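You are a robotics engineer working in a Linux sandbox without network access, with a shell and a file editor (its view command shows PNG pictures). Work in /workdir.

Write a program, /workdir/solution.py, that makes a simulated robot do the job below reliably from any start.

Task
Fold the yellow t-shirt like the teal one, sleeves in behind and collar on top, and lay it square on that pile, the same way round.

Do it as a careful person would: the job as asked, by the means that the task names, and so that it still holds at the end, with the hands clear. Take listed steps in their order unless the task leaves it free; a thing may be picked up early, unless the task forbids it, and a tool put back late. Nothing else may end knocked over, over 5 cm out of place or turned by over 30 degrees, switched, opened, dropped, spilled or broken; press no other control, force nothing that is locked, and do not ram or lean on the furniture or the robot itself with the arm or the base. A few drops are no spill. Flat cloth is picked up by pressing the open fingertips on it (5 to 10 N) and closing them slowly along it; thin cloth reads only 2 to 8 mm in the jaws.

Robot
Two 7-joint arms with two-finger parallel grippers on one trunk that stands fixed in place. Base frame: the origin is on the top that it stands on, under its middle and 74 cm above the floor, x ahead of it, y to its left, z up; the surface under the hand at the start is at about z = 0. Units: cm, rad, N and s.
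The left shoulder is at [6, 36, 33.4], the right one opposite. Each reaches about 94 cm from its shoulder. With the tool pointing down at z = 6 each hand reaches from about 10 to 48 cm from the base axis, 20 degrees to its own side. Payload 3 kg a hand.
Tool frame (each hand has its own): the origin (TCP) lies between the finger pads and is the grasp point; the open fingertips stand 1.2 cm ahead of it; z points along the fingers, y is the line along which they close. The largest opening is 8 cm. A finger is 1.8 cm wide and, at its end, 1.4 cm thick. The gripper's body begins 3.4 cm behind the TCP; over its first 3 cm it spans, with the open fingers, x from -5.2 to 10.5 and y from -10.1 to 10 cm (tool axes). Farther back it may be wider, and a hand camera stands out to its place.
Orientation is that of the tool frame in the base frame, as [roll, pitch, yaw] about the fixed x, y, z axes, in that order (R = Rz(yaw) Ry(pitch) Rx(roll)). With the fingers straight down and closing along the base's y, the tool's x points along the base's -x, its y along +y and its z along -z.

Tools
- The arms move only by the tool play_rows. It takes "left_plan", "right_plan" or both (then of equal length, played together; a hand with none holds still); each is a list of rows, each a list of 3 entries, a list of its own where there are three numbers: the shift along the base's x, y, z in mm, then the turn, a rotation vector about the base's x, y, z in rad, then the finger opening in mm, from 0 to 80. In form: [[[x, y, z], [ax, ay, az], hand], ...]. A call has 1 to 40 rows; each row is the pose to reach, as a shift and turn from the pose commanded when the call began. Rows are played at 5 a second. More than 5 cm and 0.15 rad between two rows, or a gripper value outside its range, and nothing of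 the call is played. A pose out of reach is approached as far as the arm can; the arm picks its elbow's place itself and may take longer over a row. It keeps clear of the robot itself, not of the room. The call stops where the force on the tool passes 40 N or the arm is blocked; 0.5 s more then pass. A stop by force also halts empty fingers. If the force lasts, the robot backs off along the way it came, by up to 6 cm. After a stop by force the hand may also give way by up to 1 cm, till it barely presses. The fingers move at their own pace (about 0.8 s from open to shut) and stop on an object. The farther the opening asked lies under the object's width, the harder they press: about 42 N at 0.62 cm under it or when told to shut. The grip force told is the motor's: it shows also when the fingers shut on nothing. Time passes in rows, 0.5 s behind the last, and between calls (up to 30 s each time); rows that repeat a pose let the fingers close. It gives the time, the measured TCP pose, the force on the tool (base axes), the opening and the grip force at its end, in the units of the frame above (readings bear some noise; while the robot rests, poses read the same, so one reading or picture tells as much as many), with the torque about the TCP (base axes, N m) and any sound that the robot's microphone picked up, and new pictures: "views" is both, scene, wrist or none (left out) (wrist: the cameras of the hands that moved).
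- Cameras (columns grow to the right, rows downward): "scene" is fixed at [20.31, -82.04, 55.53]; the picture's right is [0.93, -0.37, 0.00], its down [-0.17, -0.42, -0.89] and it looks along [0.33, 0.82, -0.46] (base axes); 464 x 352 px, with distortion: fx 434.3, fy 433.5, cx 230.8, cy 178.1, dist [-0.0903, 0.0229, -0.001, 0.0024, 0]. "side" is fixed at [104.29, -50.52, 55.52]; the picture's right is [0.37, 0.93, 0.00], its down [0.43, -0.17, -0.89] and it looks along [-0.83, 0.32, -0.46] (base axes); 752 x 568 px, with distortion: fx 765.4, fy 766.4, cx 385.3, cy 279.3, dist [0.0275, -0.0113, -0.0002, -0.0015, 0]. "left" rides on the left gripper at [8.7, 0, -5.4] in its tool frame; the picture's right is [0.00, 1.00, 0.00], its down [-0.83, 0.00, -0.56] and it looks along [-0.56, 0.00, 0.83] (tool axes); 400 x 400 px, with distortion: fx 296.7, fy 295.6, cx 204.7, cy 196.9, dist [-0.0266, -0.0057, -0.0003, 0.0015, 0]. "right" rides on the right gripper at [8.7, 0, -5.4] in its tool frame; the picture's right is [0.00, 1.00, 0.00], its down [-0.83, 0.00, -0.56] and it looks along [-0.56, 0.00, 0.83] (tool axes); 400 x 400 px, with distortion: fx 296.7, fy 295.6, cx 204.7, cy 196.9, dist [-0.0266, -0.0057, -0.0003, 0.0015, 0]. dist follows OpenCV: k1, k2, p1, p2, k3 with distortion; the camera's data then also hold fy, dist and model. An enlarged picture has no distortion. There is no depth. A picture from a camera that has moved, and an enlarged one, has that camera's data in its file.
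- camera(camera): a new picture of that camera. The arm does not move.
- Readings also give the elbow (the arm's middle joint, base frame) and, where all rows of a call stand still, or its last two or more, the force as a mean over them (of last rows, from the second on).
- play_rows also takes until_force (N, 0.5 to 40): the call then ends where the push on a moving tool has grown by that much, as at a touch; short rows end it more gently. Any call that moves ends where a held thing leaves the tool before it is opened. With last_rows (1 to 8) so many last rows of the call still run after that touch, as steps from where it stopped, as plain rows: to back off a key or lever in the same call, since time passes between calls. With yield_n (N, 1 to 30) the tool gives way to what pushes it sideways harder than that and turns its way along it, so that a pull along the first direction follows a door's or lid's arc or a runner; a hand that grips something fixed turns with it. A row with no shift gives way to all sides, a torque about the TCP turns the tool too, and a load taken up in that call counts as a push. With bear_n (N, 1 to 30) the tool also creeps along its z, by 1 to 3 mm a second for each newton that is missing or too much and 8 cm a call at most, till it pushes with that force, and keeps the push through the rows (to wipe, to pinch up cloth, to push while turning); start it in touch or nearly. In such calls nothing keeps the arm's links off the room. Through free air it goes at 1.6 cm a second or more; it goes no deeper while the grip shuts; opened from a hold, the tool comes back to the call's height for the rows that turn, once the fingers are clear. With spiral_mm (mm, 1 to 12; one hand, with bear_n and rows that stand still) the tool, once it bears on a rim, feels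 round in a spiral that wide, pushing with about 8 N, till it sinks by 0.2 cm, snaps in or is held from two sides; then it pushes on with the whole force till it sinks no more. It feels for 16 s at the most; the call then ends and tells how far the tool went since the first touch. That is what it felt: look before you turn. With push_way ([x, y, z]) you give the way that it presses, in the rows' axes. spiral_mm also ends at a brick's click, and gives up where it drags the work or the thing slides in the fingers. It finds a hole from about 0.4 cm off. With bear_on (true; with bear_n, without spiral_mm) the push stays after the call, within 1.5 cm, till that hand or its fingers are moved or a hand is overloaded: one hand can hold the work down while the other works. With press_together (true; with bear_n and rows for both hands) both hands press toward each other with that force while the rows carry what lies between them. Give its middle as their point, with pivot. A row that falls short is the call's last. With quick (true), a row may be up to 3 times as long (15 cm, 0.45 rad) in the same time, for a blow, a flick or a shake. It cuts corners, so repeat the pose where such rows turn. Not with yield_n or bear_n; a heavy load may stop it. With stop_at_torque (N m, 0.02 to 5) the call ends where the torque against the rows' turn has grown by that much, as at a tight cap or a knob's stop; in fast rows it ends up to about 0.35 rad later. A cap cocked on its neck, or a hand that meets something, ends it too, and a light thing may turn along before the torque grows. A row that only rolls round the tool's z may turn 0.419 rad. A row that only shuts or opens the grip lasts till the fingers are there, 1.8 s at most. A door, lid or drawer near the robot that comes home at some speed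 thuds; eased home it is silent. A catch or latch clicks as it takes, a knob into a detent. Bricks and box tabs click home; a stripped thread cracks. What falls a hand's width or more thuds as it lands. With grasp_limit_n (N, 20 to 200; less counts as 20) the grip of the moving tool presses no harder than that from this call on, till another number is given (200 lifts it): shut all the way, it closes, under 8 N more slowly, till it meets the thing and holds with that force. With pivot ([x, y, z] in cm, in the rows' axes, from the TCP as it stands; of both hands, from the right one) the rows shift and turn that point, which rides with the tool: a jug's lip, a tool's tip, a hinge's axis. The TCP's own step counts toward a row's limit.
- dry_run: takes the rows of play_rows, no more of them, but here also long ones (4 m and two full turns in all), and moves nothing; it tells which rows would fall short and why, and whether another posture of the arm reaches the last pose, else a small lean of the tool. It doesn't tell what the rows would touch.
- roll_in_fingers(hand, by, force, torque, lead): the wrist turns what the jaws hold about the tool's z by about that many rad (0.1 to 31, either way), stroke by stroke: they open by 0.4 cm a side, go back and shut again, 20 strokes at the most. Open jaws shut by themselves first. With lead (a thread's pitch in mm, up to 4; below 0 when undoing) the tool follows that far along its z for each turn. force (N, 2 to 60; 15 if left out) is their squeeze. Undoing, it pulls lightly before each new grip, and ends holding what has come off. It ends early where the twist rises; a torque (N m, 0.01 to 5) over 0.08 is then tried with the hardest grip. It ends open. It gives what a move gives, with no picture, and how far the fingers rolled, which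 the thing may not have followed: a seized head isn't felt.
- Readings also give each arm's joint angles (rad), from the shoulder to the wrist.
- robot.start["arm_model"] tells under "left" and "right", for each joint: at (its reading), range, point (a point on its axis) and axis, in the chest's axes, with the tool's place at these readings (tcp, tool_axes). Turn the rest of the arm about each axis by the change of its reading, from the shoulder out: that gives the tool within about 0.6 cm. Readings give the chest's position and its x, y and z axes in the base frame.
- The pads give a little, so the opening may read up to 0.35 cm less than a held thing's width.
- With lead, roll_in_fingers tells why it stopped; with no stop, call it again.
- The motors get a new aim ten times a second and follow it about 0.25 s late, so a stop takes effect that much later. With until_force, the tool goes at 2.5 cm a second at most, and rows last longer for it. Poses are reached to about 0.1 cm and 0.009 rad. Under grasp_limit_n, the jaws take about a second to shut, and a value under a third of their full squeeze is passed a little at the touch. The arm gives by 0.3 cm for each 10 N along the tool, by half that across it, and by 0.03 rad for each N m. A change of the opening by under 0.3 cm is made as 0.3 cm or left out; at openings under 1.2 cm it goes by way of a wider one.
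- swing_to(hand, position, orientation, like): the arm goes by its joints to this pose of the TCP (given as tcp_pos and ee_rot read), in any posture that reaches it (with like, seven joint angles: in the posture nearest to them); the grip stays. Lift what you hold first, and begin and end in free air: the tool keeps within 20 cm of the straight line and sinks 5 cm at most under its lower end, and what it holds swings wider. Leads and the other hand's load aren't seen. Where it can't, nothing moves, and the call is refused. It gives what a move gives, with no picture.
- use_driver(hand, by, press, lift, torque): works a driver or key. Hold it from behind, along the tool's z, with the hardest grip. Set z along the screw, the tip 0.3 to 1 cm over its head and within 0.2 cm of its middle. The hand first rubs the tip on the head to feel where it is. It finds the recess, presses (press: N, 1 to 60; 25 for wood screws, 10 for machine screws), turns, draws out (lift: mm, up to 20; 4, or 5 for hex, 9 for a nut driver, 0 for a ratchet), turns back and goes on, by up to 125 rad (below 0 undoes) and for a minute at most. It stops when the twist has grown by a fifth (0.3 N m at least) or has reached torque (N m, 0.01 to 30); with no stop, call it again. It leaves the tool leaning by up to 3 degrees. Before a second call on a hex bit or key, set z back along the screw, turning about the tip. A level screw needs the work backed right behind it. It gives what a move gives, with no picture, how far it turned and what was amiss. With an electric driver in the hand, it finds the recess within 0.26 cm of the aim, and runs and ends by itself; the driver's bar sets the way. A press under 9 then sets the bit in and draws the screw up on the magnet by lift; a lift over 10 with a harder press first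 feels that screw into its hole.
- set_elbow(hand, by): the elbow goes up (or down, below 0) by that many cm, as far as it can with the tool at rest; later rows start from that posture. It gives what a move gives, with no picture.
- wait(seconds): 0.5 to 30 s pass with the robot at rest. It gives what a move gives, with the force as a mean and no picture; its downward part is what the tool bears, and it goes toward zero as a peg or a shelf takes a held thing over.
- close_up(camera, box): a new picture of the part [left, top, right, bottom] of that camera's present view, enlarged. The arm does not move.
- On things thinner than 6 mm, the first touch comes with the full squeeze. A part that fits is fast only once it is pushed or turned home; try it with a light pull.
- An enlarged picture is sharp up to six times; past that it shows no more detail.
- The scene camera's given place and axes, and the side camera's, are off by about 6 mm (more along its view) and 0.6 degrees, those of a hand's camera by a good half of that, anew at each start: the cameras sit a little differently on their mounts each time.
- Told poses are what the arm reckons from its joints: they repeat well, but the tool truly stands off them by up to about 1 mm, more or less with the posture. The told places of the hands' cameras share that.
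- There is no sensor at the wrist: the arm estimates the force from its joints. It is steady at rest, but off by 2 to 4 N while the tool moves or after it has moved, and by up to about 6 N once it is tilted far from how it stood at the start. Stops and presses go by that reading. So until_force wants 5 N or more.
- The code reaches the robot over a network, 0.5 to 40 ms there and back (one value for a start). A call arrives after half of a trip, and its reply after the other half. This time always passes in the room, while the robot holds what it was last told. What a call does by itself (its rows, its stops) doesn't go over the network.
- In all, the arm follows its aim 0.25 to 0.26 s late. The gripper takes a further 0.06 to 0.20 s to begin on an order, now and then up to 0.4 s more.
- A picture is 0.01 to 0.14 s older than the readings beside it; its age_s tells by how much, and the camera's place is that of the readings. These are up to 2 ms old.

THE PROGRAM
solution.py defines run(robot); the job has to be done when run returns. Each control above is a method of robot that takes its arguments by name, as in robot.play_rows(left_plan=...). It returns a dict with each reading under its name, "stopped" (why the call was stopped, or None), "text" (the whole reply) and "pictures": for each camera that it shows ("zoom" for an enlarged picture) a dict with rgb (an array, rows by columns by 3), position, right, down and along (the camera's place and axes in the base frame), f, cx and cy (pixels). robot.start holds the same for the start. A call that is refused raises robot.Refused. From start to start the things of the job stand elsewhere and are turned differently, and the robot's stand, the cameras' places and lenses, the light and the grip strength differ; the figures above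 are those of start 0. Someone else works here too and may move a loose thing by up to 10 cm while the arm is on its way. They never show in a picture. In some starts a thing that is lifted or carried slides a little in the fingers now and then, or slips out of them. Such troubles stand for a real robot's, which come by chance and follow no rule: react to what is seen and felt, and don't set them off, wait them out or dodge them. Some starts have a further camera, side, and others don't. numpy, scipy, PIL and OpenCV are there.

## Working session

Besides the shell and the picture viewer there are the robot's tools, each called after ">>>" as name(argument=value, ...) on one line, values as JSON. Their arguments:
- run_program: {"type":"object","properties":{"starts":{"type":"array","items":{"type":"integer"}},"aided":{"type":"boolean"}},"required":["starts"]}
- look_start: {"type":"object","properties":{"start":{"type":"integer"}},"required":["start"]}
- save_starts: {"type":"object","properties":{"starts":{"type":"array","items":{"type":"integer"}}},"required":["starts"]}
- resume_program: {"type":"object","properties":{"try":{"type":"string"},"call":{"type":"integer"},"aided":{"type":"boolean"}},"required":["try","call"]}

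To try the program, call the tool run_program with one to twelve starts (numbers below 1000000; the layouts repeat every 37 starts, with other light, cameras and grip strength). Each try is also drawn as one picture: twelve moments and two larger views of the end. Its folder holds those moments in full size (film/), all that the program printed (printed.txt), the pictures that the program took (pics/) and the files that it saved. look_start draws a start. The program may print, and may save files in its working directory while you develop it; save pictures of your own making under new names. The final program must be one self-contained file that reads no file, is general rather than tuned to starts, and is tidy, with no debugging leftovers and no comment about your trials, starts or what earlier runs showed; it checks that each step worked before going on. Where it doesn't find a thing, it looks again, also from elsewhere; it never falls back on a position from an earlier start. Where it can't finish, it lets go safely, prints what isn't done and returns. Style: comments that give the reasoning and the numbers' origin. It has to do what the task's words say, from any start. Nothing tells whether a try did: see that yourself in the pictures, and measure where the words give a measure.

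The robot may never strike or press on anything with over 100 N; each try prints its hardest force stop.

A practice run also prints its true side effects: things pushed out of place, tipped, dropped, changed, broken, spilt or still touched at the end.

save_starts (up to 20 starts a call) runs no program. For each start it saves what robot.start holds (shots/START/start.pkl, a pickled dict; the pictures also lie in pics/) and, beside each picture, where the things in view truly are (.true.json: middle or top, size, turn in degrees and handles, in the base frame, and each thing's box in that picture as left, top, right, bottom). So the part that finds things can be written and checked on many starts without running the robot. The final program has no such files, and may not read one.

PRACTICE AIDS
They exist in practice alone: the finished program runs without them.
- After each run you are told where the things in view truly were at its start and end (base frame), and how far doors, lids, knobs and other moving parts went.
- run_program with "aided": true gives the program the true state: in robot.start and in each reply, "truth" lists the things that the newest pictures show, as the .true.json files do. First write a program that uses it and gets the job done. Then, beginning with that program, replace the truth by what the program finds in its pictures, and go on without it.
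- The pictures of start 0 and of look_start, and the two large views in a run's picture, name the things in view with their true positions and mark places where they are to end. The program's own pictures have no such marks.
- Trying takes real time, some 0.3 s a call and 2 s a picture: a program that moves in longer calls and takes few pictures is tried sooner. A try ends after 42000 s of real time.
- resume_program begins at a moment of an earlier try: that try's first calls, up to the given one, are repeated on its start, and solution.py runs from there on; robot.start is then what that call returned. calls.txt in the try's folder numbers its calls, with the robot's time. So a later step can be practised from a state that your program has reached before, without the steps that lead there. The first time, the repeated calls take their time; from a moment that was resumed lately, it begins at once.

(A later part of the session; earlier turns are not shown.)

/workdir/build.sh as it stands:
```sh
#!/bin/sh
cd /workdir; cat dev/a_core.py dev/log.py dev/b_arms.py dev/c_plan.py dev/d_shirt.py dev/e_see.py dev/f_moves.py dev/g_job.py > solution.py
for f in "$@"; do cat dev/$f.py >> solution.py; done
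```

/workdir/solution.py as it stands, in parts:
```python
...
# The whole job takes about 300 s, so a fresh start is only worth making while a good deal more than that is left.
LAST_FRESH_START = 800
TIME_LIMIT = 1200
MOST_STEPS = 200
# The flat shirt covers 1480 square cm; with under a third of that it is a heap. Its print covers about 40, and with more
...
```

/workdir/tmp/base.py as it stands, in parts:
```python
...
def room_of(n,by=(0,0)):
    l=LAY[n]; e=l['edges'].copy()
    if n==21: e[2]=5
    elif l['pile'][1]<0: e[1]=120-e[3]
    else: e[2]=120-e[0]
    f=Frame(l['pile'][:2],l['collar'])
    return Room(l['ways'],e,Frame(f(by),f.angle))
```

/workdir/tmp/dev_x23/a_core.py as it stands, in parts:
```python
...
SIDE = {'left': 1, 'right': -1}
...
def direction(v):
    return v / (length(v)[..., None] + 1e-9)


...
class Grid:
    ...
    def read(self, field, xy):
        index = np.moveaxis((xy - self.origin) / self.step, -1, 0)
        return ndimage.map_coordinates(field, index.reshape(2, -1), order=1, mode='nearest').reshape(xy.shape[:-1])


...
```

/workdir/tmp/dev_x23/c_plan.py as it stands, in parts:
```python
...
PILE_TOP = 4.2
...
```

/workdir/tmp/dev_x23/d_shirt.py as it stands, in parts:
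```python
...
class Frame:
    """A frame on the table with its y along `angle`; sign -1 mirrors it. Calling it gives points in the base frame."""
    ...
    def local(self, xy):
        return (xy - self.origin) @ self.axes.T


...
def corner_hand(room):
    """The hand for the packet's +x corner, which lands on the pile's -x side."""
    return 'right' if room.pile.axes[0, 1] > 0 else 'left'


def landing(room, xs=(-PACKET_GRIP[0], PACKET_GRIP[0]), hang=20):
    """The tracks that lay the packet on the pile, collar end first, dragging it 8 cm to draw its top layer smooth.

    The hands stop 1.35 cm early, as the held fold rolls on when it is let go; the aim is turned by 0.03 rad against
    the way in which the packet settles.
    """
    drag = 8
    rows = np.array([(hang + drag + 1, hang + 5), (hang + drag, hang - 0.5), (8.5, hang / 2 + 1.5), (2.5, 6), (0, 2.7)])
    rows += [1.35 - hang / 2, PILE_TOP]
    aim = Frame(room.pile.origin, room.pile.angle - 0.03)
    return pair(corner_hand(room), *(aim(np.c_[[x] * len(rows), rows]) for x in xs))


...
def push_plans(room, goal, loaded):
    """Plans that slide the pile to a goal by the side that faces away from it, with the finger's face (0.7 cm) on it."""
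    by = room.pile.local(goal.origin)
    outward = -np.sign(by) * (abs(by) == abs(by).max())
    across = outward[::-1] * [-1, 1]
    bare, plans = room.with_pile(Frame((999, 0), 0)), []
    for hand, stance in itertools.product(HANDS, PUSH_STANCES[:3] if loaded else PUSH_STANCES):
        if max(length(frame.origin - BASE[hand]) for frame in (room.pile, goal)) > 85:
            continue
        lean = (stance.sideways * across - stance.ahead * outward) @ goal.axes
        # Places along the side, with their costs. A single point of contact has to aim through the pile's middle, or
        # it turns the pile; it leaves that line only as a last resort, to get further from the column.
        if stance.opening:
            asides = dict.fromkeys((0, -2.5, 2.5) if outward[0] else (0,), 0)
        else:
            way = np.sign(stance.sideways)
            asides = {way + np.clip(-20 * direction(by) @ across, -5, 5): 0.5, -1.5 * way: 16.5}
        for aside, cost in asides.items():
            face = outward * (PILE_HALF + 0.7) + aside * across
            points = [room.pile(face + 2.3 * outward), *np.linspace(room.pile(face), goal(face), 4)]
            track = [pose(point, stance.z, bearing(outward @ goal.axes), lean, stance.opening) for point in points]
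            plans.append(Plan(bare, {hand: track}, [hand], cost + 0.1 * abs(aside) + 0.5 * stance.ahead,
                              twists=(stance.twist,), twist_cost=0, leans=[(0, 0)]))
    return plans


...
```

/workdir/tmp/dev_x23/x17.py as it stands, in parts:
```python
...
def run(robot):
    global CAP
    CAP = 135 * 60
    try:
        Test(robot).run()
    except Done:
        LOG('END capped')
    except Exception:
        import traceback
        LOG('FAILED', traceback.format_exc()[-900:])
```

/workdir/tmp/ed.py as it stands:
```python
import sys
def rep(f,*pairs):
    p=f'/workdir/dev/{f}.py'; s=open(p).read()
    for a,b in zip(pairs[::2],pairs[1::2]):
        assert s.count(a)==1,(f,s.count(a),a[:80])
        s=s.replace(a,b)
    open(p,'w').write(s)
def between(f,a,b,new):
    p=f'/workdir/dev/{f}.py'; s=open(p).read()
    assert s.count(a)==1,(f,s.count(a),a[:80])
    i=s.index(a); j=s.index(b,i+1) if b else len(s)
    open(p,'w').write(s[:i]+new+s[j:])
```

```bash
cd /workdir && cat dev/g_job.py | sed -n 300,520p; cat tmp/t154.py; cat tmp/t151.py; cat tmp/t152.py
```

```text
                    continue
        grips = self.shake_grips(shape, tops, corners)
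        skip = self.tried['shake'] // 2 % max(len(grips), 1)  # Each spot gets two goes.
        self.tried['shake'] += 1
        for spot, heading, part, side in (grips[skip:] + grips[:skip])[:4]:
            try:
                LOG('CONE', spot, part, side)
                return self.shake_out(shape, self.room.spot(spot), heading, part, side)
            except NoWay:
                if self.holding:
                    raise
        raise Setback('no part of the shirt is in reach')

    # Folding and stacking. Each step first checks the result of the one before, and gives False if that is no good.

    def fold(self, shape, tracks, pinch, stage, sweep):
        tracks = [with_sweep(track, np.append(sweep, 0)) for track in tracks]
        stops, _ = self.take(shape, [Plan(self.room, facing(pair(hand, *tracks)), dict.fromkeys(HANDS, pinch),
                                          twist_cost=FOLD_TWIST_COST) for hand in HANDS])
        self.stage = stage
        self.lift(*at_speed(stops[:-1], 15))
        self.release(HANDS, stops[-1] if any(sweep) else None)

    def fold_far_side(self, shape):
        """Fold the open side over by its cuff and hem corner, if the shirt is face down and all edges lie within 2 cm."""
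        far = [top for flaw, top in find_tops(shape) if top.sign != self.berth.sign and flaw < 0.45]
        if not far or face_up(shape, far[0]):
            return False
        flaw, frame = fit(shape, FLAT_SIDE, far[0])
        neck = frame([frame.local(far[0].origin)[0], 0])
        frame = Frame(neck, bearing(neck - frame([0, -43])), frame.sign)
        ys = np.arange(-39, -5, 3)
        near = -shape.extent(frame, 0, ys, -1) - fold_line(ys)
        bottom = shape.extent(frame, 1, np.arange(-5, 14, 3), -1) + 43.3
        side = shape.extent(frame, 0, ys[:7], 1) - 16.5
        cuff = shape.tip(far[0](CUFF), frame.axes[0] + 0.25 * frame.axes[1], 3.5, self.room, self.inset(0.9))
        hem = shape.tip(frame(HEM_CORNER), frame.axes[0] - frame.axes[1], 6, self.room, self.inset(1.0))
        LOG('half-laid flaw', flaw, 'worst', abs(np.r_[near, bottom, side]).max(), 'near', near.round(1), 'bottom', bottom.round(1), 'far', side.round(1))
        if cuff is None or hem is None or abs(np.r_[near, bottom, side]).max() > 2.0:
            return False
        # Each pinch goes to its mirror image. The fold's roll and the pinch take up cloth, so the mirror lies 1.3 cm
        # (0.8 at the hem) outside the fold line; it gives a little way where the first fold came out wide.
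        mirrors = FOLDS[1] + 1.3 - 0.2 * near[-4:].mean(), FOLDS[0] + 0.8 - 0.2 * near[:4].mean()
        tracks = []
        for spot, mirror, end_z in zip((cuff, hem), mirrors, (3.5, 3.0)):
            (x, y), z = frame.local(spot), self.room.spot(spot)[2]
            tracks.append(frame(arc((x, y), (2 * mirror - x - 0.5 * (z - 1.5), y), z, end_z)))
        self.centre, self.heading = frame([0, -21]), frame.angle
        self.fold(shape, tracks, AT_SEAM, 'strip', np.zeros(2))
        return True

    def fold_in_half(self, shape):
        """Fold the hem up to the shoulders, if the strip has its collar in the middle and its edges within 2.5 cm."""
        frame = squared(shape, self.heading)
        frame = Frame(frame([0, shape.extent(frame, 1, [0], 1)[0] + 1.3]), frame.angle)
        flaw, collar = fit(shape, COLLAR, frame)
        ys = np.arange(-40, -5, 3)
        edges = np.array([way * shape.extent(frame, 0, ys, way) for way in (1, -1)])
        bottom = shape.extent(frame, 1, (1, -1) * (edges[:, 0] - 1.8), -1)
        LOG('strip collar', flaw, frame.local(collar.origin), wrap(collar.angle - frame.angle), 'edges', edges.round(1), 'bottom', bottom)
        if (flaw > 0.4 or abs(frame.local(collar.origin)[0]) > 2
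                or abs(edges - fold_line(ys)).max() > 2.5 or abs(bottom + 43).max() > 4):
            return False
        # The hem is let go 8 cm short of the top, and the fingers sweep on to brush its curl flat. That leaves it hidden
        # behind the shoulders, and the packet as long as the pile.
        tracks = []
        for way, edge, y in zip((1, -1), edges[:, 0], bottom + self.inset(1.1)):
            track = arc((way * (edge - self.inset(0.8)), y), (way * (edges[:, 0].mean() - 0.8), -50.3 - y), 1.5, 4.2)
            tracks.append(frame(track + np.outer([0, 1, 1, 1, 0.6], [way * SPREAD, 0, 0])))
        self.centre = frame([0, -11])
        self.fold(shape, tracks, AT_STRIP, 'packet', 3.5 * frame.axes[1])
        return True

    def packet_grips(self, shape, frame, size):
        """The pinches at the two ends of the packet's fold, their x on the pile, and how much hangs from them."""
        y = shape.extent(frame, 1, [-6, 6], -1).mean() + self.inset(1.6)
        xs = np.array([shape.extent(frame, 0, [y + 1], way)[0] - way * self.inset(1.3) for way in (1, -1)])
        grips = pair(corner_hand(self.room), *(self.room.spot(frame([x, y])) for x in xs))
        return grips, -xs - np.sign(xs) * SPREAD / 2, size[1] / 2 - y

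    def transfer(self, shape):
        """Lay the packet on the pile, if it has about the right size, is face down, and is not on the pile already.

        The pile is first brought within reach of both hands, if need be, and measured afresh.
        """
        frame, size = measure_packet(shape, self.heading)
        if abs(size - [2 * FOLDS[1], 21]).max() > 3.5 or shape.printed > 1.5 or self.room.off_pile(frame.origin) < 5:
            return False
        grips, xs, hang = self.packet_grips(shape, frame, size)
        dock = best_dock(self.room, shape.outline, grips, 9)[1]
        if self.tried['docking'] < (1 if dock is self.room.pile else 2):
            self.tried['docking'] += 1
            self.move_bare_pile(dock)
            return True
        plan = self.carry_plan(grips, dict.fromkeys(HANDS, AT_PACKET), landing(self.room, xs, hang),
                               0, None, CARRY_TWIST_COST)
        stops, _ = self.take(shape, [plan])
        LOG('TRANSFER')
        self.stage, self.centre, self.heading = 'landed', self.room.pile.origin, self.room.pile.angle
        self.carry_and_lay(stops, speeds=(17, 14, 10))  # Slower than the other lays, so that the layers do not swing apart.
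        return True

    def check_landing(self, shape):
        """Accept a neat packet that is face up; while there is plenty of time, only with a margin for measuring error."""
        pile = self.room.pile
        limit = 0.92 if self.arms.reading['time_s'] < LAST_FRESH_START / 2 else 1
        if untidiness(shape, pile) > limit or not face_up(shape, Frame(pile([0, PILE_HALF[1]]), pile.angle)):
            return False
        packet = measure_packet(shape, pile.angle)[0]  # It now hides the pile, which is followed by its seat under it.
        self.stage, self.seat = 'home', Frame(packet.local(pile.origin), pile.angle - packet.angle)
        return self.bring_home(shape)

    def bring_home(self, shape):
        """Push the pile back to within 2.5 cm of its place, half of what is allowed, and see that the packet is unspoilt.

        The limit is wider than for the landing, since the pile's own place is no longer seen.
        """
        packet = measure_packet(shape, self.room.pile.angle)[0]
        self.room.pile = Frame(packet(self.seat.origin), packet.angle + self.seat.angle)
        LOG('HOME', self.home.local(self.room.pile.origin), np.degrees(wrap(self.room.pile.angle - self.home.angle)), untidiness(shape, self.room.pile))
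        if length(self.room.pile.origin - self.home.origin) < 2.5:
            self.stage = 'done' if untidiness(shape, self.room.pile) < 1.25 else 'open'
        else:
            self.push_pile(self.home, loaded=True)
            self.centre = self.room.pile.origin
        return True

    # Going on, and giving up

    def late(self):
        return self.arms.reading['time_s'] > LAST_FRESH_START

    def put_down(self):
        """Lower what is held to just above the pile's height, over the place that it was meant for, and let go."""
        for hand in list(self.holding):
            self.arms.move({hand: np.r_[self.centre, PILE_TOP + 4, self.arms.now(hand)[3:]]})
        self.release(list(self.holding))

    def recover(self):
        """Free the hands after a setback. Cloth that hangs high or beyond the table is never just dropped.

        One hand keeps it, and goes straight on to shake it out; if that has failed before, it puts it down.
        """
        self.holding = {h for h in self.holding if self.arms.width(h) > EMPTY}
        aloft = [h for h in self.holding if self.arms.now(h)[2] > 16 or self.room.inside_edge(self.arms.now(h)[:2]) < 0]
        keeper = max(aloft, key=lambda h: self.room.free(self.arms.now(h)[:2]), default=None)
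        self.release([h for h in HANDS if h != keeper and (self.arms.grip[h] < 50 or self.arms.now(h)[2] < 12)])
        if keeper and not self.late() and not self.tried['held']:
            self.tried['held'] += 1
            now = self.arms.now(keeper)
            self.shake_out(None, now[:3], now[3], 'held')
        self.put_down()

    def step(self, shape):
        """Do the stage's step, or else repeat the one before it (a slip may have undone it), or else open the shirt anew."""
        steps = dict(side=[self.fold_far_side], strip=[self.fold_in_half, self.fold_far_side],
                     packet=[self.transfer, self.fold_in_half], landed=[self.check_landing, self.transfer],
                     home=[self.bring_home], open=[])
        self.tried[self.stage, len(self.lays)] += 1
        if self.tried[self.stage, len(self.lays)] < 7 and any(step(shape) for step in steps[self.stage]):
            return
        if self.stage == 'home':
            raise Lost('the shirt is on the pile, but pushing that back to its place failed')
        if self.late() and ('side' in self.lays or not self.lays):
            raise Lost('the shirt is not folded neatly on the pile, and there is no time to begin again')
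        self.stage = 'open'
        if length(self.room.pile.origin - self.waiting.origin) > 9 and self.tried['clearing'] < 2:  # Still at its dock.
            self.tried['clearing'] += 1
            self.push_pile(self.waiting, loaded=True)
        else:
            self.open_out(shape)

    def work(self):
        shape = self.survey()
        for _ in range(MOST_STEPS):
            if self.arms.reading['time_s'] > TIME_LIMIT:
                break
            try:
                if shape is None:
                    self.recover()
                elif not self.room.docks:
                    self.make_room(shape)
                    if self.waiting is self.home:  # Nothing has moved, so the shape still holds.
                        continue
                else:
                    self.step(shape)
                if self.stage == 'done':
                    return
                shape = self.see_shirt()
            except self.setbacks as why:
                LOG('SETBACK', why, '' if isinstance(why, Setback) else 'FAILED ' + __import__('traceback').format_exc()[-900:])
                self.tried[self.stage, len(self.lays)] += isinstance(why, NoWay)  # That is less likely to mend by itself.
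                shape = None
        raise Lost('time ran out before the shirt lay folded on the pile')

    def tidy_up(self):
        """Put down what is held and leave the pile where it was found. Tells whether that worked."""
        self.tried['held'] += 1
        for _ in range(4):
            try:
                self.recover()
                if length(self.room.pile.origin - self.home.origin) < 3:
                    return True
                self.push_pile(self.home, loaded=True)
            except self.setbacks:
                continue
        return False

    def run(self):
        try:
            self.work()
            LOG('END done')
        except Lost as why:
            print('Not done:', why)
            LOG('END lost', why)
            if self.room and not self.tidy_up():
                print('Not done: the pile is not back in its place')
exec(open('/workdir/tmp/base.py').read().replace("exec(src)","exec(src.replace('asides = {way + np.clip(-20 * direction(by) @ across, -5, 5): 0.5,','asides = {way: 0.5, 2 * way: 0.4,'))"))
for n in map(int,sys.argv[1:]):
    r=room_of(n); home=r.pile
    dock=Frame(home([0,18]),home.angle)
    ps=sorted(push_plans(r,dock,False),key=lambda p:p.cost)[:4]
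    print(n,' | '.join(f"{p.cost:.2f} open {p.stops[1]['right'][6]:.0f} at {home.local(p.stops[1]['right'][:2]).round(1)[0]} lean {length(p.stops[1]['right'][4:6]):.2f} span {links('right',p.stops[0]['right'])[1]:.1f}" for p in ps))
import sys,glob,numpy as np,cv2
sys.path.insert(0,'/workdir/tmp')
from t120 import *
T={61737:((48.4,26.8,94),(49.7,27.2),(37.4,25.1)),396911:((29.6,-55.1,-42),(28.5,-55.9),(37.1,-46.8)),61642:((26.8,-46.5,-37),(25.5,-48.0),(33.6,-38.4)),
806273:((58.9,31.3,52),(60.5,30.0),(51.5,38.2)),37460:((48.5,16.1,44),(49.5,14.4),(42.3,22.0)),836806:((28.3,-47.0,-33),(26.7,-48.2),(32.4,-39.1)),
568862:((26.0,-45.7,-30),(24.3,-46.9),(29.3,-35.8)),374114:((28.4,-45.3,-31),(26.5,-46.4),(32.2,-37.4)),434069:((27.1,-45.8,-40),(25.7,-46.0),(33.5,-35.9)),
151509:((22.7,-47.5,-30),(21.3,-48.0),(28.6,-37.1)),772051:((33.2,-51.3,-44),(30.7,-52.6),(37.4,-41.6)),404557:((25.4,-44.3,-34),(23.9,-44.8),(30.5,-34.7))}
ims=[]
for s,((x,y,yaw),mid,neck) in T.items():
    F=Frame((x,y),np.radians(yaw+90))
    f=sorted(g for g in glob.glob(f'/workdir/runs/034_start{s}/pics/*.png') if 'left' in g or 'right' in g)[-1]
    a=util.loadpic(f); im,px=draw(a,F,5.7,n=330,half=18)
    for p in (mid,neck): cv2.circle(im,px(F.local(np.array(p))),3,(255,0,255),-1)
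    cv2.putText(im,str(s),(3,14),0,0.5,(255,255,255)); ims.append(im)
    print(s,f[-13:],'mid',F.local(np.array(mid)).round(1),'neck',F.local(np.array(neck)).round(1),'cam',np.round(a['position']))
cv2.imwrite('/workdir/tmp/a.png',np.vstack([np.hstack(ims[i:i+4]) for i in range(0,12,4)])[:,:,::-1])
import sys,glob,numpy as np,cv2
sys.path.insert(0,'/workdir/tmp')
exec(open('/workdir/tmp/t151.py').read().split('ims=[]')[0])
H={61737:(48.4,26.8,94),396911:(28.5,-54.9,-45),61642:(27.4,-47.6,-47),806273:(58.5,31.6,48),37460:(48.5,16.6,46),836806:(28.8,-48.5,-42),568862:(26.9,-47.5,-41),374114:(28.9,-46.3,-41),434069:(26.9,-45.7,-43),151509:(24.1,-49.0,-39),772051:(32.4,-50.9,-46),404557:(26.3,-44.9,-42)}
for s,((x,y,yaw),mid,neck) in T.items():
    F=Frame((x,y),np.radians(yaw+90)); home=Frame(H[s][:2],np.radians(H[s][2]+90))
    fs=sorted(g for g in glob.glob(f'/workdir/runs/034_start{s}/pics/*.png') if 'left' in g or 'right' in g)
    a=util.loadpic(fs[-1]); a0=util.loadpic([f for f in fs if f[-8:]==fs[-1][-8:]][1])
    side=1 if 'left' in fs[-1] else -1
    a=balanced(a,colour_gains(a0,np.pad(patch(range(16),side*np.arange(9,23)),((0,0),(0,1)))))
    sh=Shape([a],F.origin,5.5)
    own=np.percentile(F.local(sh.outline),(1,99),axis=0)
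    fr,span=measure_packet(sh,F.angle)
    ats=np.outer(span[::-1]/2-1,np.linspace(-1,1,30))
    sides=np.array([way*sh.extent(fr,ax,ats[ax],way) for ax in (0,1) for way in (1,-1)]); sides[2]-=np.interp(abs(ats[1]),*HALF_OUTLINE[:6].T)
    jut=(sides.max(1)-np.percentile(sides,70,axis=1)).max()
    foot=(length(sh.outline-BASE['right' if y<0 else 'left'])).min()
    print(s,'L',s%37,'edges off',(own-[-PILE_HALF,PILE_HALF]).ravel().round(1),'size diff',(span-2*PILE_HALF).round(1),'jut %.1f'%jut,'turn %.0f'%np.degrees(wrap(fr.angle-F.angle)),'collar x %.1f'%fr.local(np.array(neck))[0],'| pile moved',home.local(F.origin).round(1),yaw-H[s][2],'| to axis %.1f'%foot,'home gap %.1f'%(length(home(PILE_OUTLINE)-BASE['right']).min()),'untidy %.2f'%untidiness(sh,F))
```

```bash
cd /workdir && grep -n "def push_pile" -A48 dev/f_moves.py; grep -n "def choose" -A32 dev/f_moves.py; cat tmp/base.py | head -40
```

```text
279:    def push_pile(self, goal, loaded):
280-        """Slide the pile slowly to a goal, and reckon its place from where the hand got to, until it is seen again."""
281-        _, hover, stops = self.approach(push_plans(self.room, goal, loaded))
282-        hand, = hover
283-        beside, touch, *_, end = (stop[hand] for stop in stops)
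284-        LOG('PUSH', hand, self.room.pile.local(goal.origin), 'lean', length(touch[4:6]), 'yaw', wrap(touch[3] - goal.angle), 'at', self.room.pile.local(touch[:2]))
285-        self.move(hover, {hand: backed(beside, 4)}, {hand: beside, 'speed': 8}, {hand: touch, 'speed': 6})
286-        self.arms.move({hand: end, 'speed': 9})
287-        now = self.arms.now(hand)
288-        self.room.pile = Frame(goal.origin + (now - end)[:2], goal.angle)
289-        clear = shifted(now, 0.6 * (beside - touch)[:2])
290-        self.move({hand: clear}, {hand: backed(clear, 12, 80)})
291-
292-    def move_bare_pile(self, goal):
293-        """Push the pile, if need be, and measure it, till it is near enough to the goal."""
294-        for _ in range(3):
295-            before = self.room.pile.origin
296-            if length(before - goal.origin) > NEAR_ENOUGH:
297-                self.push_pile(goal, loaded=False)
298-            expected = self.room.pile
299-            if not self.see_pile(self.watch_pile(expected.origin), expected):
300-                self.see_pile(self.look((before + expected.origin) / 2), expected)
301-            LOG.truth(LOG.last, 'PUSHED')
302-            if length(self.room.pile.origin - goal.origin) <= NEAR_ENOUGH:
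303-                return
import sys,pickle,numpy as np
sys.path.insert(0,'/workdir/tmp')
src=''.join(open(f'/workdir/dev/{f}.py').read() for f in ('a_core','b_arms','c_plan','d_shirt','e_see','f_moves','g_job'))
class L_:
    def __call__(s,*a): pass
LOG=L_()
exec(src)
LAY=pickle.load(open('/workdir/tmp/layouts.pkl','rb')); LAY[25].update(ways=LAY[26]['ways'],edges=LAY[26]['edges'])
def room_of(n,by=(0,0)):
    l=LAY[n]; e=l['edges'].copy()
    if n==21: e[2]=5
    elif l['pile'][1]<0: e[1]=120-e[3]
    else: e[2]=120-e[0]
    f=Frame(l['pile'][:2],l['collar'])
    return Room(l['ways'],e,Frame(f(by),f.angle))
```

```bash
cd /workdir && cp -r dev tmp/dev_x23_keep && cat > tmp/e24.py <<'EOF'
import sys; sys.path.insert(0,'/workdir/tmp')
from ed import *
rep('d_shirt',
"""        # Places along the side, with their costs. A single point of contact has to aim through the pile's middle, or
        # it turns the pile; it leaves that line only as a last resort, to get further from the column.
""",
"""        # Places along the side, with their costs. A single point of contact has to aim through the pile's middle, or
        # it turns the pile, and leaning fingers touch about 2 cm beside the TCP. The other two places leave that line,
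        # to get further from the column.
""",
"""            way = np.sign(stance.sideways)
            asides = {way + np.clip(-20 * direction(by) @ across, -5, 5): 0.5, -1.5 * way: 16.5}
""",
"""            way, steer = np.sign(stance.sideways), np.clip(-20 * direction(by) @ across, -5, 5)
            asides = {2 * way + steer: 0.4, way + steer: 3.2, -1.5 * way: 19.2}
""",
"""    The hands stop 1.35 cm early, as the held fold rolls on when it is let go; the aim is turned by 0.03 rad against
    the way in which the packet settles.
""",
"""    The hands stop 1.7 cm early, as the held fold rolls on when it is let go. The aim is turned by 0.03 rad, and lies
    0.4 cm towards the right hand, against the way in which the packet settles.
""",
"rows += [1.35 - hang / 2, PILE_TOP]",
"rows += [1.7 - hang / 2, PILE_TOP]",
"aim = Frame(room.pile.origin, room.pile.angle - 0.03)",
"aim = Frame(room.pile([0.4 * SIDE[corner_hand(room)], 0]), room.pile.angle - 0.03)")
EOF
python tmp/e24.py && diff -r tmp/dev_x23_keep dev; grep -n "^SIDE" dev/*.py; python tmp/t152.py; cat > tmp/t155.py <<'EOF'
exec(open('/workdir/tmp/base.py').read())
for n in map(int,sys.argv[1:]):
    r=room_of(n); home=r.pile
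    dock=Frame(home([0,18]),home.angle)
    ps=sorted(push_plans(r,dock,False),key=lambda p:p.cost)[:4]
    h='right'
    print(n,corner_hand(r),' | '.join(f"{p.cost:.2f} open {p.stops[1][h][6]:.0f} at {home.local(p.stops[1][h][:2]).round(1)[0]}" for p in ps if h in p.stops[1]))
EOF
python tmp/t155.py 0 3 4 7 11 14 17 18 19 20 22 24 27 30 31 35 36
```

```text
diff -r tmp/dev_x23_keep/d_shirt.py dev/d_shirt.py
162,163c162,163
<     The hands stop 1.35 cm early, as the held fold rolls on when it is let go; the aim is turned by 0.03 rad against
<     the way in which the packet settles.
---
>     The hands stop 1.7 cm early, as the held fold rolls on when it is let go. The aim is turned by 0.03 rad, and lies
>     0.4 cm towards the right hand, against the way in which the packet settles.
167,168c167,168
<     rows += [1.35 - hang / 2, PILE_TOP]
<     aim = Frame(room.pile.origin, room.pile.angle - 0.03)
---
>     rows += [1.7 - hang / 2, PILE_TOP]
>     aim = Frame(room.pile([0.4 * SIDE[corner_hand(room)], 0]), room.pile.angle - 0.03)
191c191,192
<         # it turns the pile; it leaves that line only as a last resort, to get further from the column.
---
>         # it turns the pile, and leaning fingers touch about 2 cm beside the TCP. The other two places leave that line,
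>         # to get further from the column.
195,196c196,197
<             way = np.sign(stance.sideways)
<             asides = {way + np.clip(-20 * direction(by) @ across, -5, 5): 0.5, -1.5 * way: 16.5}
---
>             way, steer = np.sign(stance.sideways), np.clip(-20 * direction(by) @ across, -5, 5)
>             asides = {2 * way + steer: 0.4, way + steer: 3.2, -1.5 * way: 19.2}
dev/a_core.py:28:SIDE = {'left': 1, 'right': -1}
61737 L 21 edges off [-0.9 -0.4  1.1  0.4] size diff [2.  0.8] jut 0.7 turn 1 collar x -1.0 | pile moved [0. 0.] 0 | to axis 30.7 home gap 63.4 untidy 0.77
396911 L 12 edges off [-1.  -0.5 -0.8 -0.2] size diff [0.3 0.4] jut 0.3 turn 2 collar x 1.1 | pile moved [0.9 0.6] 3 | to axis 20.4 home gap 20.3 untidy 0.45
61642 L 0 edges off [-0.3 -0.8  0.2  0.4] size diff [0.6 1. ] jut 1.1 turn 2 collar x 0.8 | pile moved [-1.2  0.3] 10 | to axis 14.0 home gap 14.3 untidy 0.76
806273 L 6 edges off [ 0.2 -0.9 -0.6 -0.5] size diff [-0.7  0.5] jut 0.9 turn 0 collar x 1.0 | pile moved [ 0.  -0.5] 4 | to axis 41.0 home gap 76.5 untidy 0.61
37460 L 16 edges off [-0.2 -0.4  0.5 -1.9] size diff [ 0.8 -1.6] jut 1.0 turn -1 collar x -0.6 | pile moved [-0.4 -0.3] -2 | to axis 35.9 home gap 58.5 untidy 0.86
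836806 L 14 edges off [-0.8 -0.8 -1.1 -1.4] size diff [-1.2 -1.2] jut 0.9 turn 7 collar x 1.1 | pile moved [-1.4  0.8] 9 | to axis 15.1 home gap 16.5 untidy 0.71
568862 L 24 edges off [-1.6 -0.3 -0.7  0.3] size diff [1.  0.5] jut 0.6 turn 3 collar x -0.5 | pile moved [-1.9  0.8] 11 | to axis 11.6 home gap 14.4 untidy 0.64
374114 L 7 edges off [-0.9 -1.3 -1.3 -1.6] size diff [-0.3 -0.6] jut 0.9 turn 2 collar x 0.5 | pile moved [-1.   0.4] 10 | to axis 14.2 home gap 15.3 untidy 0.68
434069 L 22 edges off [-1.4 -0.7  0.5  0. ] size diff [2.  0.9] jut 0.7 turn -1 collar x -0.9 | pile moved [0.2 0.1] 3 | to axis 11.7 home gap 13.1 untidy 0.69
151509 L 31 edges off [-1.3 -0.9  0.1  0.3] size diff [1.6 1.2] jut 0.5 turn -2 collar x 0.3 | pile moved [-2.   0.3] 9 | to axis 9.7 home gap 13.2 untidy 0.48
772051 L 9 edges off [-0.9 -2.2 -1.2 -0.8] size diff [-1.   1.3] jut 0.9 turn 3 collar x -1.8 | pile moved [0.8 0.3] 2 | to axis 20.8 home gap 20.3 untidy 0.87
404557 L 36 edges off [-1.1 -0.6 -1.   0.1] size diff [0.2 0.9] jut 0.4 turn -0 collar x 0.0 | pile moved [-1.1 -0.2] 8 | to axis 10.5 home gap 12.2 untidy 0.44
0 left 2.89 open 0 at -1.7 | 5.00 open 0 at -0.7 | 20.59 open 0 at 1.8 | 23.96 open 80 at -0.0
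3 left 0.33 open 80 at 0.0 | 0.52 open 80 at 0.0 | 0.63 open 80 at 0.0 | 0.81 open 80 at 0.0
4 left 5.39 open 0 at -1.7 | 5.78 open 0 at -0.7 | 20.57 open 0 at 1.8 | 80.99 open 80 at -0.0
7 left 2.23 open 0 at -1.7 | 4.66 open 0 at -0.7 | 9.92 open 80 at 0.0 | 20.47 open 0 at 1.8
11 left 17.41 open 0 at -0.7 | 21.71 open 0 at 1.8 | 37.38 open 0 at -1.7 | 472.03 open 80 at -0.0
14 left 1.76 open 0 at -1.7 | 3.07 open 80 at -0.0 | 4.36 open 0 at -0.7 | 7.96 open 80 at -0.0
17 left 10.47 open 0 at -0.7 | 18.99 open 0 at -1.7 | 21.02 open 0 at 1.8 | 286.39 open 80 at -0.0
18 left 14.68 open 0 at -0.7 | 21.39 open 0 at 1.8 | 30.32 open 0 at -1.7 | 416.42 open 80 at -0.0
19 left 3.95 open 0 at -1.7 | 5.38 open 0 at -0.7 | 20.63 open 0 at 1.8 | 50.37 open 80 at -0.0
20 left 8.22 open 0 at -0.7 | 12.71 open 0 at -1.7 | 20.91 open 0 at 1.8 | 190.06 open 80 at -0.0
22 left 5.03 open 0 at -1.7 | 5.68 open 0 at -0.7 | 20.64 open 0 at 1.8 | 70.95 open 80 at -0.0
24 left 2.39 open 0 at -1.7 | 4.58 open 0 at -0.7 | 17.87 open 80 at 0.0 | 20.32 open 0 at 1.8
27 left 1.76 open 0 at -1.7 | 3.83 open 80 at -0.0 | 4.35 open 0 at -0.7 | 10.67 open 80 at -0.0
30 left 2.16 open 0 at -1.7 | 4.41 open 0 at -0.7 | 15.36 open 80 at -0.0 | 20.30 open 0 at 1.8
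31 left 3.63 open 0 at -1.7 | 4.87 open 0 at -0.7 | 20.30 open 0 at 1.8 | 48.66 open 80 at -0.0
35 left 2.94 open 0 at -1.7 | 4.62 open 0 at -0.7 | 20.29 open 0 at 1.8 | 37.38 open 80 at -0.0
36 left 7.21 open 0 at -0.7 | 9.98 open 0 at -1.7 | 20.78 open 0 at 1.8 | 153.40 open 80 at -0.0
```

```bash
cd /workdir && cat > tmp/e24b.py <<'EOF'
import sys; sys.path.insert(0,'/workdir/tmp')
from ed import *
rep('g_job',"LAST_FRESH_START = 800","LAST_FRESH_START = 1200","TIME_LIMIT = 1200","TIME_LIMIT = 1700","LAST_FRESH_START / 2","LAST_FRESH_START / 3","MOST_STEPS = 200","MOST_STEPS = 280")
rep('x17',"CAP = 135 * 60","CAP = 160 * 60")
EOF
python tmp/e24b.py; grep -n "LAST_FRESH_START\|TIME_LIMIT" dev/[a-g]_*.py; ./build.sh x17 air; (OMP_NUM_THREADS=1 timeout 150 python tmp/mock.py 31 > tmp/m1.txt 2>&1 &  OMP_NUM_THREADS=1 timeout 150 python tmp/mock.py 22 > tmp/m2.txt 2>&1; wait); tail -3 tmp/m1.txt tmp/m2.txt; grep -h "PUSH\|END\|FAILED\|docks" tmp/mock/x_start31/log.txt tmp/mock/x_start22/log.txt | cut -c1-200; ./build.sh x17; python -c "import ast;ast.parse(open('solution.py').read())"; tail -15 solution.py; python -c "
import random
r=random.Random()
s=[r.randrange(1000,26000)*37+l for l in (31,36,18)]+[r.randrange(1000,999999) for _ in range(9)]
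print(s,[x%37 for x in s])"
```

```text
dev/g_job.py:8:LAST_FRESH_START = 1200
dev/g_job.py:9:TIME_LIMIT = 1700
dev/g_job.py:405:        limit = 0.92 if self.arms.reading['time_s'] < LAST_FRESH_START / 3 else 1
dev/g_job.py:430:        return self.arms.reading['time_s'] > LAST_FRESH_START
dev/g_job.py:475:            if self.arms.reading['time_s'] > TIME_LIMIT:
docks [(5.3, [0.0, 21.0]), (5.3, [0.0, 24.0]), (5.4, [-0.0, 27.0]), (5.5, [0.0, 30.0])]
END LAY shoulders [26.27, -11.0] 150 drag 11
PUSH right [0.0, 21.0] lean 0.53 yaw 3.14 at [-1.66, -12.69]
PUSHED PICS 
PUSH right [-0.06, -21.02] lean 0.45 yaw 0.0 at [0.0, 12.69]
END done
docks [(5.1, [-0.0, 18.0]), (5.1, [0.0, 15.0]), (5.2, [-0.0, 21.0]), (5.3, [0.0, 24.0])]
END LAY shoulders [41.73, -15.0] 330 drag 7
PUSH right [-0.0, 18.0] lean 0.53 yaw -3.14 at [-1.66, -12.69]
PUSHED PICS 
PUSH right [-0.03, -18.05] lean 0.45 yaw 0.0 at [0.0, 12.69]
END done
    def check_landing(self, shape):
        self.close_ups()
        return Job.check_landing(self, shape)


def run(robot):
    global CAP
    CAP = 160 * 60
    try:
        Test(robot).run()
    except Done:
        LOG('END capped')
    except Exception:
        import traceback
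        LOG('FAILED', traceback.format_exc()[-900:])
[285079, 278165, 876918, 629240, 669691, 500999, 574390, 308912, 23758, 256620, 310440, 67299] [31, 36, 18, 18, 28, 19, 2, 36, 4, 25, 10, 33]tail: option used in invalid context -- 3
```

>>> run_program(starts=[285079,278165,876918,629240,669691,500999,574390,308912,23758,256620,310440,67299], aided=false)

```text
start 285079: the program ran to its end; ended at 302 s after 138 calls; force stops 0; side effects: none; picture: runs/035_start285079/film.png
truly, at the start (base frame, cm): yellow t-shirt middle [36.8, -24.4, 2.8], its own corners (two of the hem, then the upper outer ends) [[30.7, -26.7, 0.2], [38.2, -32.0, 0.2], [42.2, -32.4, 0.1], [28.4, -20.3, 0.1]], the middle of its top edge [46.0, -20.1, 0.2], 21% lying open; folded teal t-shirt middle [24.1, -49.0, 3.1], turned -39.0 degrees; folded white t-shirt middle [23.7, -48.5, 1.0], turned -42.0 degrees
truly, at the end (base frame, cm): yellow t-shirt middle [23.8, -49.6, 5.5], its own corners (two of the hem, then the upper outer ends) [[24.3, -39.7, 4.9], [30.3, -42.9, 5.4], [21.4, -44.9, 5.9], [30.1, -47.5, 6.2]], the middle of its top edge [29.0, -39.9, 4.3], 26% lying open; folded teal t-shirt middle [24.3, -48.0, 3.1], turned -29.0 degrees; folded white t-shirt middle [23.7, -47.4, 1.0], turned -31.0 degrees

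start 278165: the program ran to its end; ended at 262 s after 119 calls; force stops 0; side effects: none; picture: runs/035_start278165/film.png
truly, at the start (base frame, cm): yellow t-shirt middle [38.5, -21.2, 2.8], its own corners (two of the hem, then the upper outer ends) [[33.5, -25.4, 0.2], [42.3, -27.9, 0.2], [46.3, -26.9, 0.1], [29.2, -20.2, 0.1]], the middle of its top edge [45.8, -14.0, 0.2], 21% lying open; folded teal t-shirt middle [26.3, -44.9, 3.1], turned -42.0 degrees; folded white t-shirt middle [25.9, -44.6, 1.0], turned -45.0 degrees
truly, at the end (base frame, cm): yellow t-shirt middle [23.8, -45.6, 5.4], its own corners (two of the hem, then the upper outer ends) [[23.8, -37.4, 4.7], [32.0, -43.5, 5.0], [27.7, -38.2, 4.6], [29.9, -43.3, 6.6]], the middle of its top edge [29.6, -34.5, 4.3], 30% lying open; folded teal t-shirt middle [25.1, -43.9, 3.1], turned -31.0 degrees; folded white t-shirt middle [24.4, -43.2, 1.0], turned -33.0 degrees

start 876918: the program ran to its end; ended at 411 s after 186 calls; force stops 0; side effects: none; picture: runs/035_start876918/film.png
truly, at the start (base frame, cm): yellow t-shirt middle [39.7, -16.6, 2.8], its own corners (two of the hem, then the upper outer ends) [[33.2, -17.7, 0.2], [39.5, -24.3, 0.2], [43.4, -25.5, 0.1], [32.2, -11.0, 0.1]], the middle of its top edge [49.6, -14.2, 0.2], 20% lying open; folded teal t-shirt middle [25.7, -44.0, 3.1], turned -43.0 degrees; folded white t-shirt middle [25.3, -43.8, 1.0], turned -45.0 degrees
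truly, at the end (base frame, cm): yellow t-shirt middle [22.9, -45.0, 5.4], its own corners (two of the hem, then the upper outer ends) [[25.0, -36.6, 5.3], [31.2, -39.4, 4.5], [20.5, -38.6, 5.2], [28.6, -42.5, 5.7]], the middle of its top edge [29.2, -35.3, 4.3], 28% lying open; folded teal t-shirt middle [24.4, -43.0, 3.1], turned -32.0 degrees; folded white t-shirt middle [23.7, -42.3, 1.0], turned -35.0 degrees

start 629240: the program ran to its end; ended at 458 s after 222 calls; force stops 2, the hardest at 40 N; side effects: none; picture: runs/035_start629240/film.png
truly, at the start (base frame, cm): yellow t-shirt middle [39.7, -16.6, 2.8], its own corners (two of the hem, then the upper outer ends) [[33.2, -17.7, 0.2], [39.5, -24.3, 0.2], [43.4, -25.5, 0.1], [32.2, -11.0, 0.1]], the middle of its top edge [49.6, -14.2, 0.2], 20% lying open; folded teal t-shirt middle [25.7, -44.0, 3.1], turned -43.0 degrees; folded white t-shirt middle [25.3, -43.8, 1.0], turned -45.0 degrees
truly, at the end (base frame, cm): yellow t-shirt middle [24.3, -44.2, 5.5], its own corners (two of the hem, then the upper outer ends) [[26.4, -35.3, 4.6], [33.0, -40.8, 4.8], [22.2, -37.7, 5.4], [31.7, -42.7, 5.7]], the middle of its top edge [31.4, -34.5, 4.3], 28% lying open; folded teal t-shirt middle [25.2, -42.9, 3.1], turned -35.0 degrees; folded white t-shirt middle [24.6, -42.2, 1.0], turned -38.0 degrees

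start 669691: the program ran to its end; ended at 300 s after 142 calls; force stops 3, the hardest at 40 N; side effects: none; picture: runs/035_start669691/film.png
truly, at the start (base frame, cm): yellow t-shirt middle [46.0, -23.9, 2.8], its own corners (two of the hem, then the upper outer ends) [[39.7, -25.4, 0.2], [46.4, -31.6, 0.2], [50.4, -32.5, 0.1], [38.2, -18.8, 0.1]], the middle of its top edge [55.8, -20.8, 0.2], 21% lying open; folded teal t-shirt middle [29.2, -49.1, 3.1], turned -38.0 degrees; folded white t-shirt middle [28.7, -48.6, 1.0], turned -41.0 degrees
truly, at the end (base frame, cm): yellow t-shirt middle [28.8, -50.3, 5.5], its own corners (two of the hem, then the upper outer ends) [[29.7, -41.6, 4.3], [37.1, -48.8, 4.8], [27.5, -45.5, 5.7], [36.1, -44.6, 4.4]], the middle of its top edge [36.2, -39.9, 4.2], 28% lying open; folded teal t-shirt middle [29.4, -49.4, 3.1], turned -35.0 degrees; folded white t-shirt middle [28.8, -48.6, 1.0], turned -38.0 degrees

start 500999: the program ran to its end; ended at 304 s after 136 calls; force stops 1, the hardest at 40 N; side effects: none; picture: runs/035_start500999/film.png
truly, at the start (base frame, cm): yellow t-shirt middle [45.4, -22.0, 2.8], its own corners (two of the hem, then the upper outer ends) [[38.9, -23.0, 0.2], [45.1, -29.8, 0.2], [49.0, -31.0, 0.1], [38.0, -16.4, 0.1]], the middle of its top edge [55.3, -19.7, 0.2], 21% lying open; folded teal t-shirt middle [27.0, -46.5, 3.1], turned -45.0 degrees; folded white t-shirt middle [26.7, -46.4, 1.0], turned -47.0 degrees
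truly, at the end (base frame, cm): yellow t-shirt middle [26.6, -47.4, 5.6], its own corners (two of the hem, then the upper outer ends) [[28.9, -40.4, 4.8], [34.0, -43.6, 5.1], [24.5, -41.2, 6.0], [33.3, -44.4, 6.5]], the middle of its top edge [33.2, -37.8, 4.3], 27% lying open; folded teal t-shirt middle [27.4, -45.2, 3.1], turned -34.0 degrees; folded white t-shirt middle [26.7, -44.5, 1.0], turned -36.0 degrees

start 574390: the program ran to its end; ended at 381 s after 177 calls; force stops 0; side effects: none; picture: runs/035_start574390/film.png
truly, at the start (base frame, cm): yellow t-shirt middle [25.2, 30.7, 2.8], its own corners (two of the hem, then the upper outer ends) [[27.8, 24.7, 0.2], [32.8, 32.3, 0.2], [33.0, 36.4, 0.1], [21.6, 22.2, 0.1]], the middle of its top edge [20.6, 39.8, 0.2], 21% lying open; folded teal t-shirt middle [43.6, 10.8, 3.1], turned 43.0 degrees; folded white t-shirt middle [43.6, 10.7, 1.0], turned 40.0 degrees
truly, at the end (base frame, cm): yellow t-shirt middle [44.0, 10.0, 5.6], its own corners (two of the hem, then the upper outer ends) [[35.9, 13.9, 4.9], [43.7, 17.9, 4.7], [35.9, 12.2, 6.4], [44.1, 15.4, 5.0]], the middle of its top edge [35.0, 18.1, 4.3], 28% lying open; folded teal t-shirt middle [43.2, 11.4, 3.1], turned 40.0 degrees; folded white t-shirt middle [43.5, 11.6, 1.0], turned 41.0 degrees

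start 308912: the program ran to its end; ended at 274 s after 128 calls; force stops 1, the hardest at 40 N; side effects: none; picture: runs/035_start308912/film.png
truly, at the start (base frame, cm): yellow t-shirt middle [38.5, -21.2, 2.8], its own corners (two of the hem, then the upper outer ends) [[33.5, -25.4, 0.2], [42.3, -27.9, 0.2], [46.3, -26.9, 0.1], [29.2, -20.2, 0.1]], the middle of its top edge [45.8, -14.0, 0.2], 21% lying open; folded teal t-shirt middle [26.3, -44.9, 3.1], turned -42.0 degrees; folded white t-shirt middle [25.9, -44.6, 1.0], turned -45.0 degrees
truly, at the end (base frame, cm): yellow t-shirt middle [25.3, -45.5, 5.6], its own corners (two of the hem, then the upper outer ends) [[24.9, -36.2, 4.5], [31.7, -41.1, 5.2], [22.9, -40.3, 5.9], [31.2, -41.9, 6.4]], the middle of its top edge [32.6, -35.2, 4.3], 28% lying open; folded teal t-shirt middle [25.2, -44.1, 3.1], turned -33.0 degrees; folded white t-shirt middle [24.6, -43.4, 1.0], turned -35.0 degrees

start 23758: the program ran to its end; ended at 283 s after 122 calls; force stops 0; side effects: none; picture: runs/035_start23758/film.png
truly, at the start (base frame, cm): yellow t-shirt middle [37.7, -17.4, 2.8], its own corners (two of the hem, then the upper outer ends) [[32.4, -21.1, 0.2], [40.9, -24.4, 0.2], [44.9, -23.8, 0.1], [28.6, -15.6, 0.1]], the middle of its top edge [45.6, -11.0, 0.2], 21% lying open; folded teal t-shirt middle [26.1, -46.5, 3.1], turned -44.0 degrees; folded white t-shirt middle [25.8, -46.4, 1.0], turned -47.0 degrees
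truly, at the end (base frame, cm): yellow t-shirt middle [25.3, -46.9, 5.6], its own corners (two of the hem, then the upper outer ends) [[27.6, -36.8, 4.7], [32.5, -43.7, 5.2], [23.7, -41.4, 6.1], [32.4, -45.1, 6.1]], the middle of its top edge [33.4, -38.1, 4.4], 28% lying open; folded teal t-shirt middle [25.9, -46.0, 3.1], turned -41.0 degrees; folded white t-shirt middle [25.7, -45.4, 1.0], turned -43.0 degrees

start 256620: the program ran to its end; ended at 359 s after 161 calls; force stops 0; side effects: none; picture: runs/035_start256620/film.png
truly, at the start (base frame, cm): yellow t-shirt middle [48.9, -31.8, 2.8], its own corners (two of the hem, then the upper outer ends) [[43.6, -35.7, 0.2], [52.2, -38.7, 0.2], [56.2, -38.0, 0.1], [39.6, -30.2, 0.1]], the middle of its top edge [56.6, -25.2, 0.2], 21% lying open; folded teal t-shirt middle [34.8, -52.2, 3.1], turned -40.0 degrees; folded white t-shirt middle [34.4, -51.7, 1.0], turned -43.0 degrees
truly, at the end (base frame, cm): yellow t-shirt middle [33.8, -53.4, 5.5], its own corners (two of the hem, then the upper outer ends) [[35.8, -45.3, 4.8], [40.8, -50.7, 4.6], [31.2, -49.0, 6.0], [42.0, -50.1, 5.4]], the middle of its top edge [41.0, -43.4, 4.3], 29% lying open; folded teal t-shirt middle [35.3, -52.3, 3.1], turned -36.0 degrees; folded white t-shirt middle [34.8, -51.6, 1.0], turned -39.0 degrees

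start 310440: the program ran to its end; ended at 589 s after 296 calls; force stops 1, the hardest at 40 N; side effects: none; picture: runs/035_start310440/film.png
truly, at the start (base frame, cm): yellow t-shirt middle [36.5, 50.5, 2.8], its own corners (two of the hem, then the upper outer ends) [[37.0, 44.0, 0.2], [44.2, 49.7, 0.2], [45.7, 53.5, 0.1], [30.3, 43.5, 0.1]], the middle of its top edge [35.0, 60.5, 0.2], 20% lying open; folded teal t-shirt middle [52.2, 26.6, 3.1], turned 55.0 degrees; folded white t-shirt middle [51.6, 25.9, 1.0], turned 53.0 degrees
truly, at the end (base frame, cm): yellow t-shirt middle [54.0, 26.2, 5.6], its own corners (two of the hem, then the upper outer ends) [[45.2, 25.9, 5.1], [48.8, 34.9, 5.2], [49.3, 26.1, 5.3], [54.7, 33.3, 5.7]], the middle of its top edge [44.5, 34.1, 4.3], 26% lying open; folded teal t-shirt middle [52.8, 26.7, 3.1], turned 59.0 degrees; folded white t-shirt middle [52.7, 26.6, 1.0], turned 58.0 degrees

start 67299: the program ran to its end; ended at 537 s after 238 calls; force stops 0; side effects: none; picture: runs/035_start67299/film.png
truly, at the start (base frame, cm): yellow t-shirt middle [46.5, -24.9, 2.8], its own corners (two of the hem, then the upper outer ends) [[41.2, -28.7, 0.2], [49.8, -31.9, 0.2], [53.8, -31.2, 0.1], [37.3, -23.2, 0.1]], the middle of its top edge [54.3, -18.4, 0.2], 21% lying open; folded teal t-shirt middle [29.0, -47.3, 3.1], turned -39.0 degrees; folded white t-shirt middle [28.6, -46.8, 1.0], turned -42.0 degrees
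truly, at the end (base frame, cm): yellow t-shirt middle [29.1, -48.3, 5.4], its own corners (two of the hem, then the upper outer ends) [[29.5, -41.6, 5.5], [40.2, -45.5, 4.7], [29.6, -43.1, 5.5], [35.9, -46.2, 5.7]], the middle of its top edge [37.7, -39.2, 4.3], 31% lying open; folded teal t-shirt middle [29.1, -47.4, 3.1], turned -37.0 degrees; folded white t-shirt middle [29.0, -46.4, 1.0], turned -39.0 degrees
```

```bash
cd /workdir && for d in runs/035_start*; do echo "== $d"; cat $d/printed.txt | head -5 | cut -c1-200; ls $d | tr '\n' ' '; echo; grep -h "END done\|END lost\|END capped\|FAILED\|SETBACK\|HOME" $d/log.txt 2>/dev/null | cut -c1-160; done
```

```text
== runs/035_start23758
calls.txt film film.png log.txt pics printed.txt solution.py 
HOME [-0.56, 18.49] 1.61 0.28
HOME [-0.44, 0.08] 2.99 0.29
END done
== runs/035_start256620
calls.txt film film.png log.txt pics printed.txt solution.py 
HOME [0.4, 11.86] 2.18 0.36
HOME [0.27, 0.01] 3.15 0.37
END done
== runs/035_start278165
calls.txt film film.png log.txt pics printed.txt solution.py 
HOME [-2.22, 17.7] 10.08 0.46
HOME [-1.53, -0.28] 11.15 0.43
END done
== runs/035_start285079
calls.txt film film.png log.txt pics printed.txt solution.py 
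SETBACK the cloth slipped out of the fingers 
HOME [-0.93, 18.2] 3.58 0.36
HOME [-0.54, 0.29] 10.33 0.33
END done
== runs/035_start308912
calls.txt film film.png log.txt pics printed.txt solution.py 
HOME [-1.9, 15.27] 8.42 0.53
HOME [-1.38, 0.95] 8.96 0.57
END done
== runs/035_start310440
calls.txt film film.png log.txt pics printed.txt solution.py 
HOME [12.03, -0.25] 3.26 0.53
HOME [0.63, -0.23] 3.99 0.6
END done
== runs/035_start500999
calls.txt film film.png log.txt pics printed.txt solution.py 
HOME [-0.93, 14.96] 4.89 0.5
HOME [-0.22, 0.26] 11.48 0.45
END done
== runs/035_start574390
calls.txt film film.png log.txt pics printed.txt solution.py 
HOME [-14.81, 0.42] -1.87 0.43
HOME [0.17, 0.42] -2.79 0.55
END done
== runs/035_start629240
calls.txt film film.png log.txt pics printed.txt solution.py 
SETBACK the cloth slipped out of the fingers 
HOME [-1.14, 18.21] 6.55 0.37
HOME [-1.23, 0.56] 7.21 0.34
END done
== runs/035_start669691
calls.txt film film.png log.txt pics printed.txt solution.py 
HOME [0.38, 14.84] 1.59 0.6
HOME [0.47, -0.13] 2.97 0.65
END done
== runs/035_start67299
calls.txt film film.png log.txt pics printed.txt solution.py 
HOME [-0.01, 14.93] -1.58 0.59
HOME [0.08, -0.44] 1.53 0.63
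END done
== runs/035_start876918
calls.txt film film.png log.txt pics printed.txt solution.py 
HOME [-2.72, 17.33] 10.55 0.43
HOME [-2.09, -0.89] 10.22 0.36
END done
```

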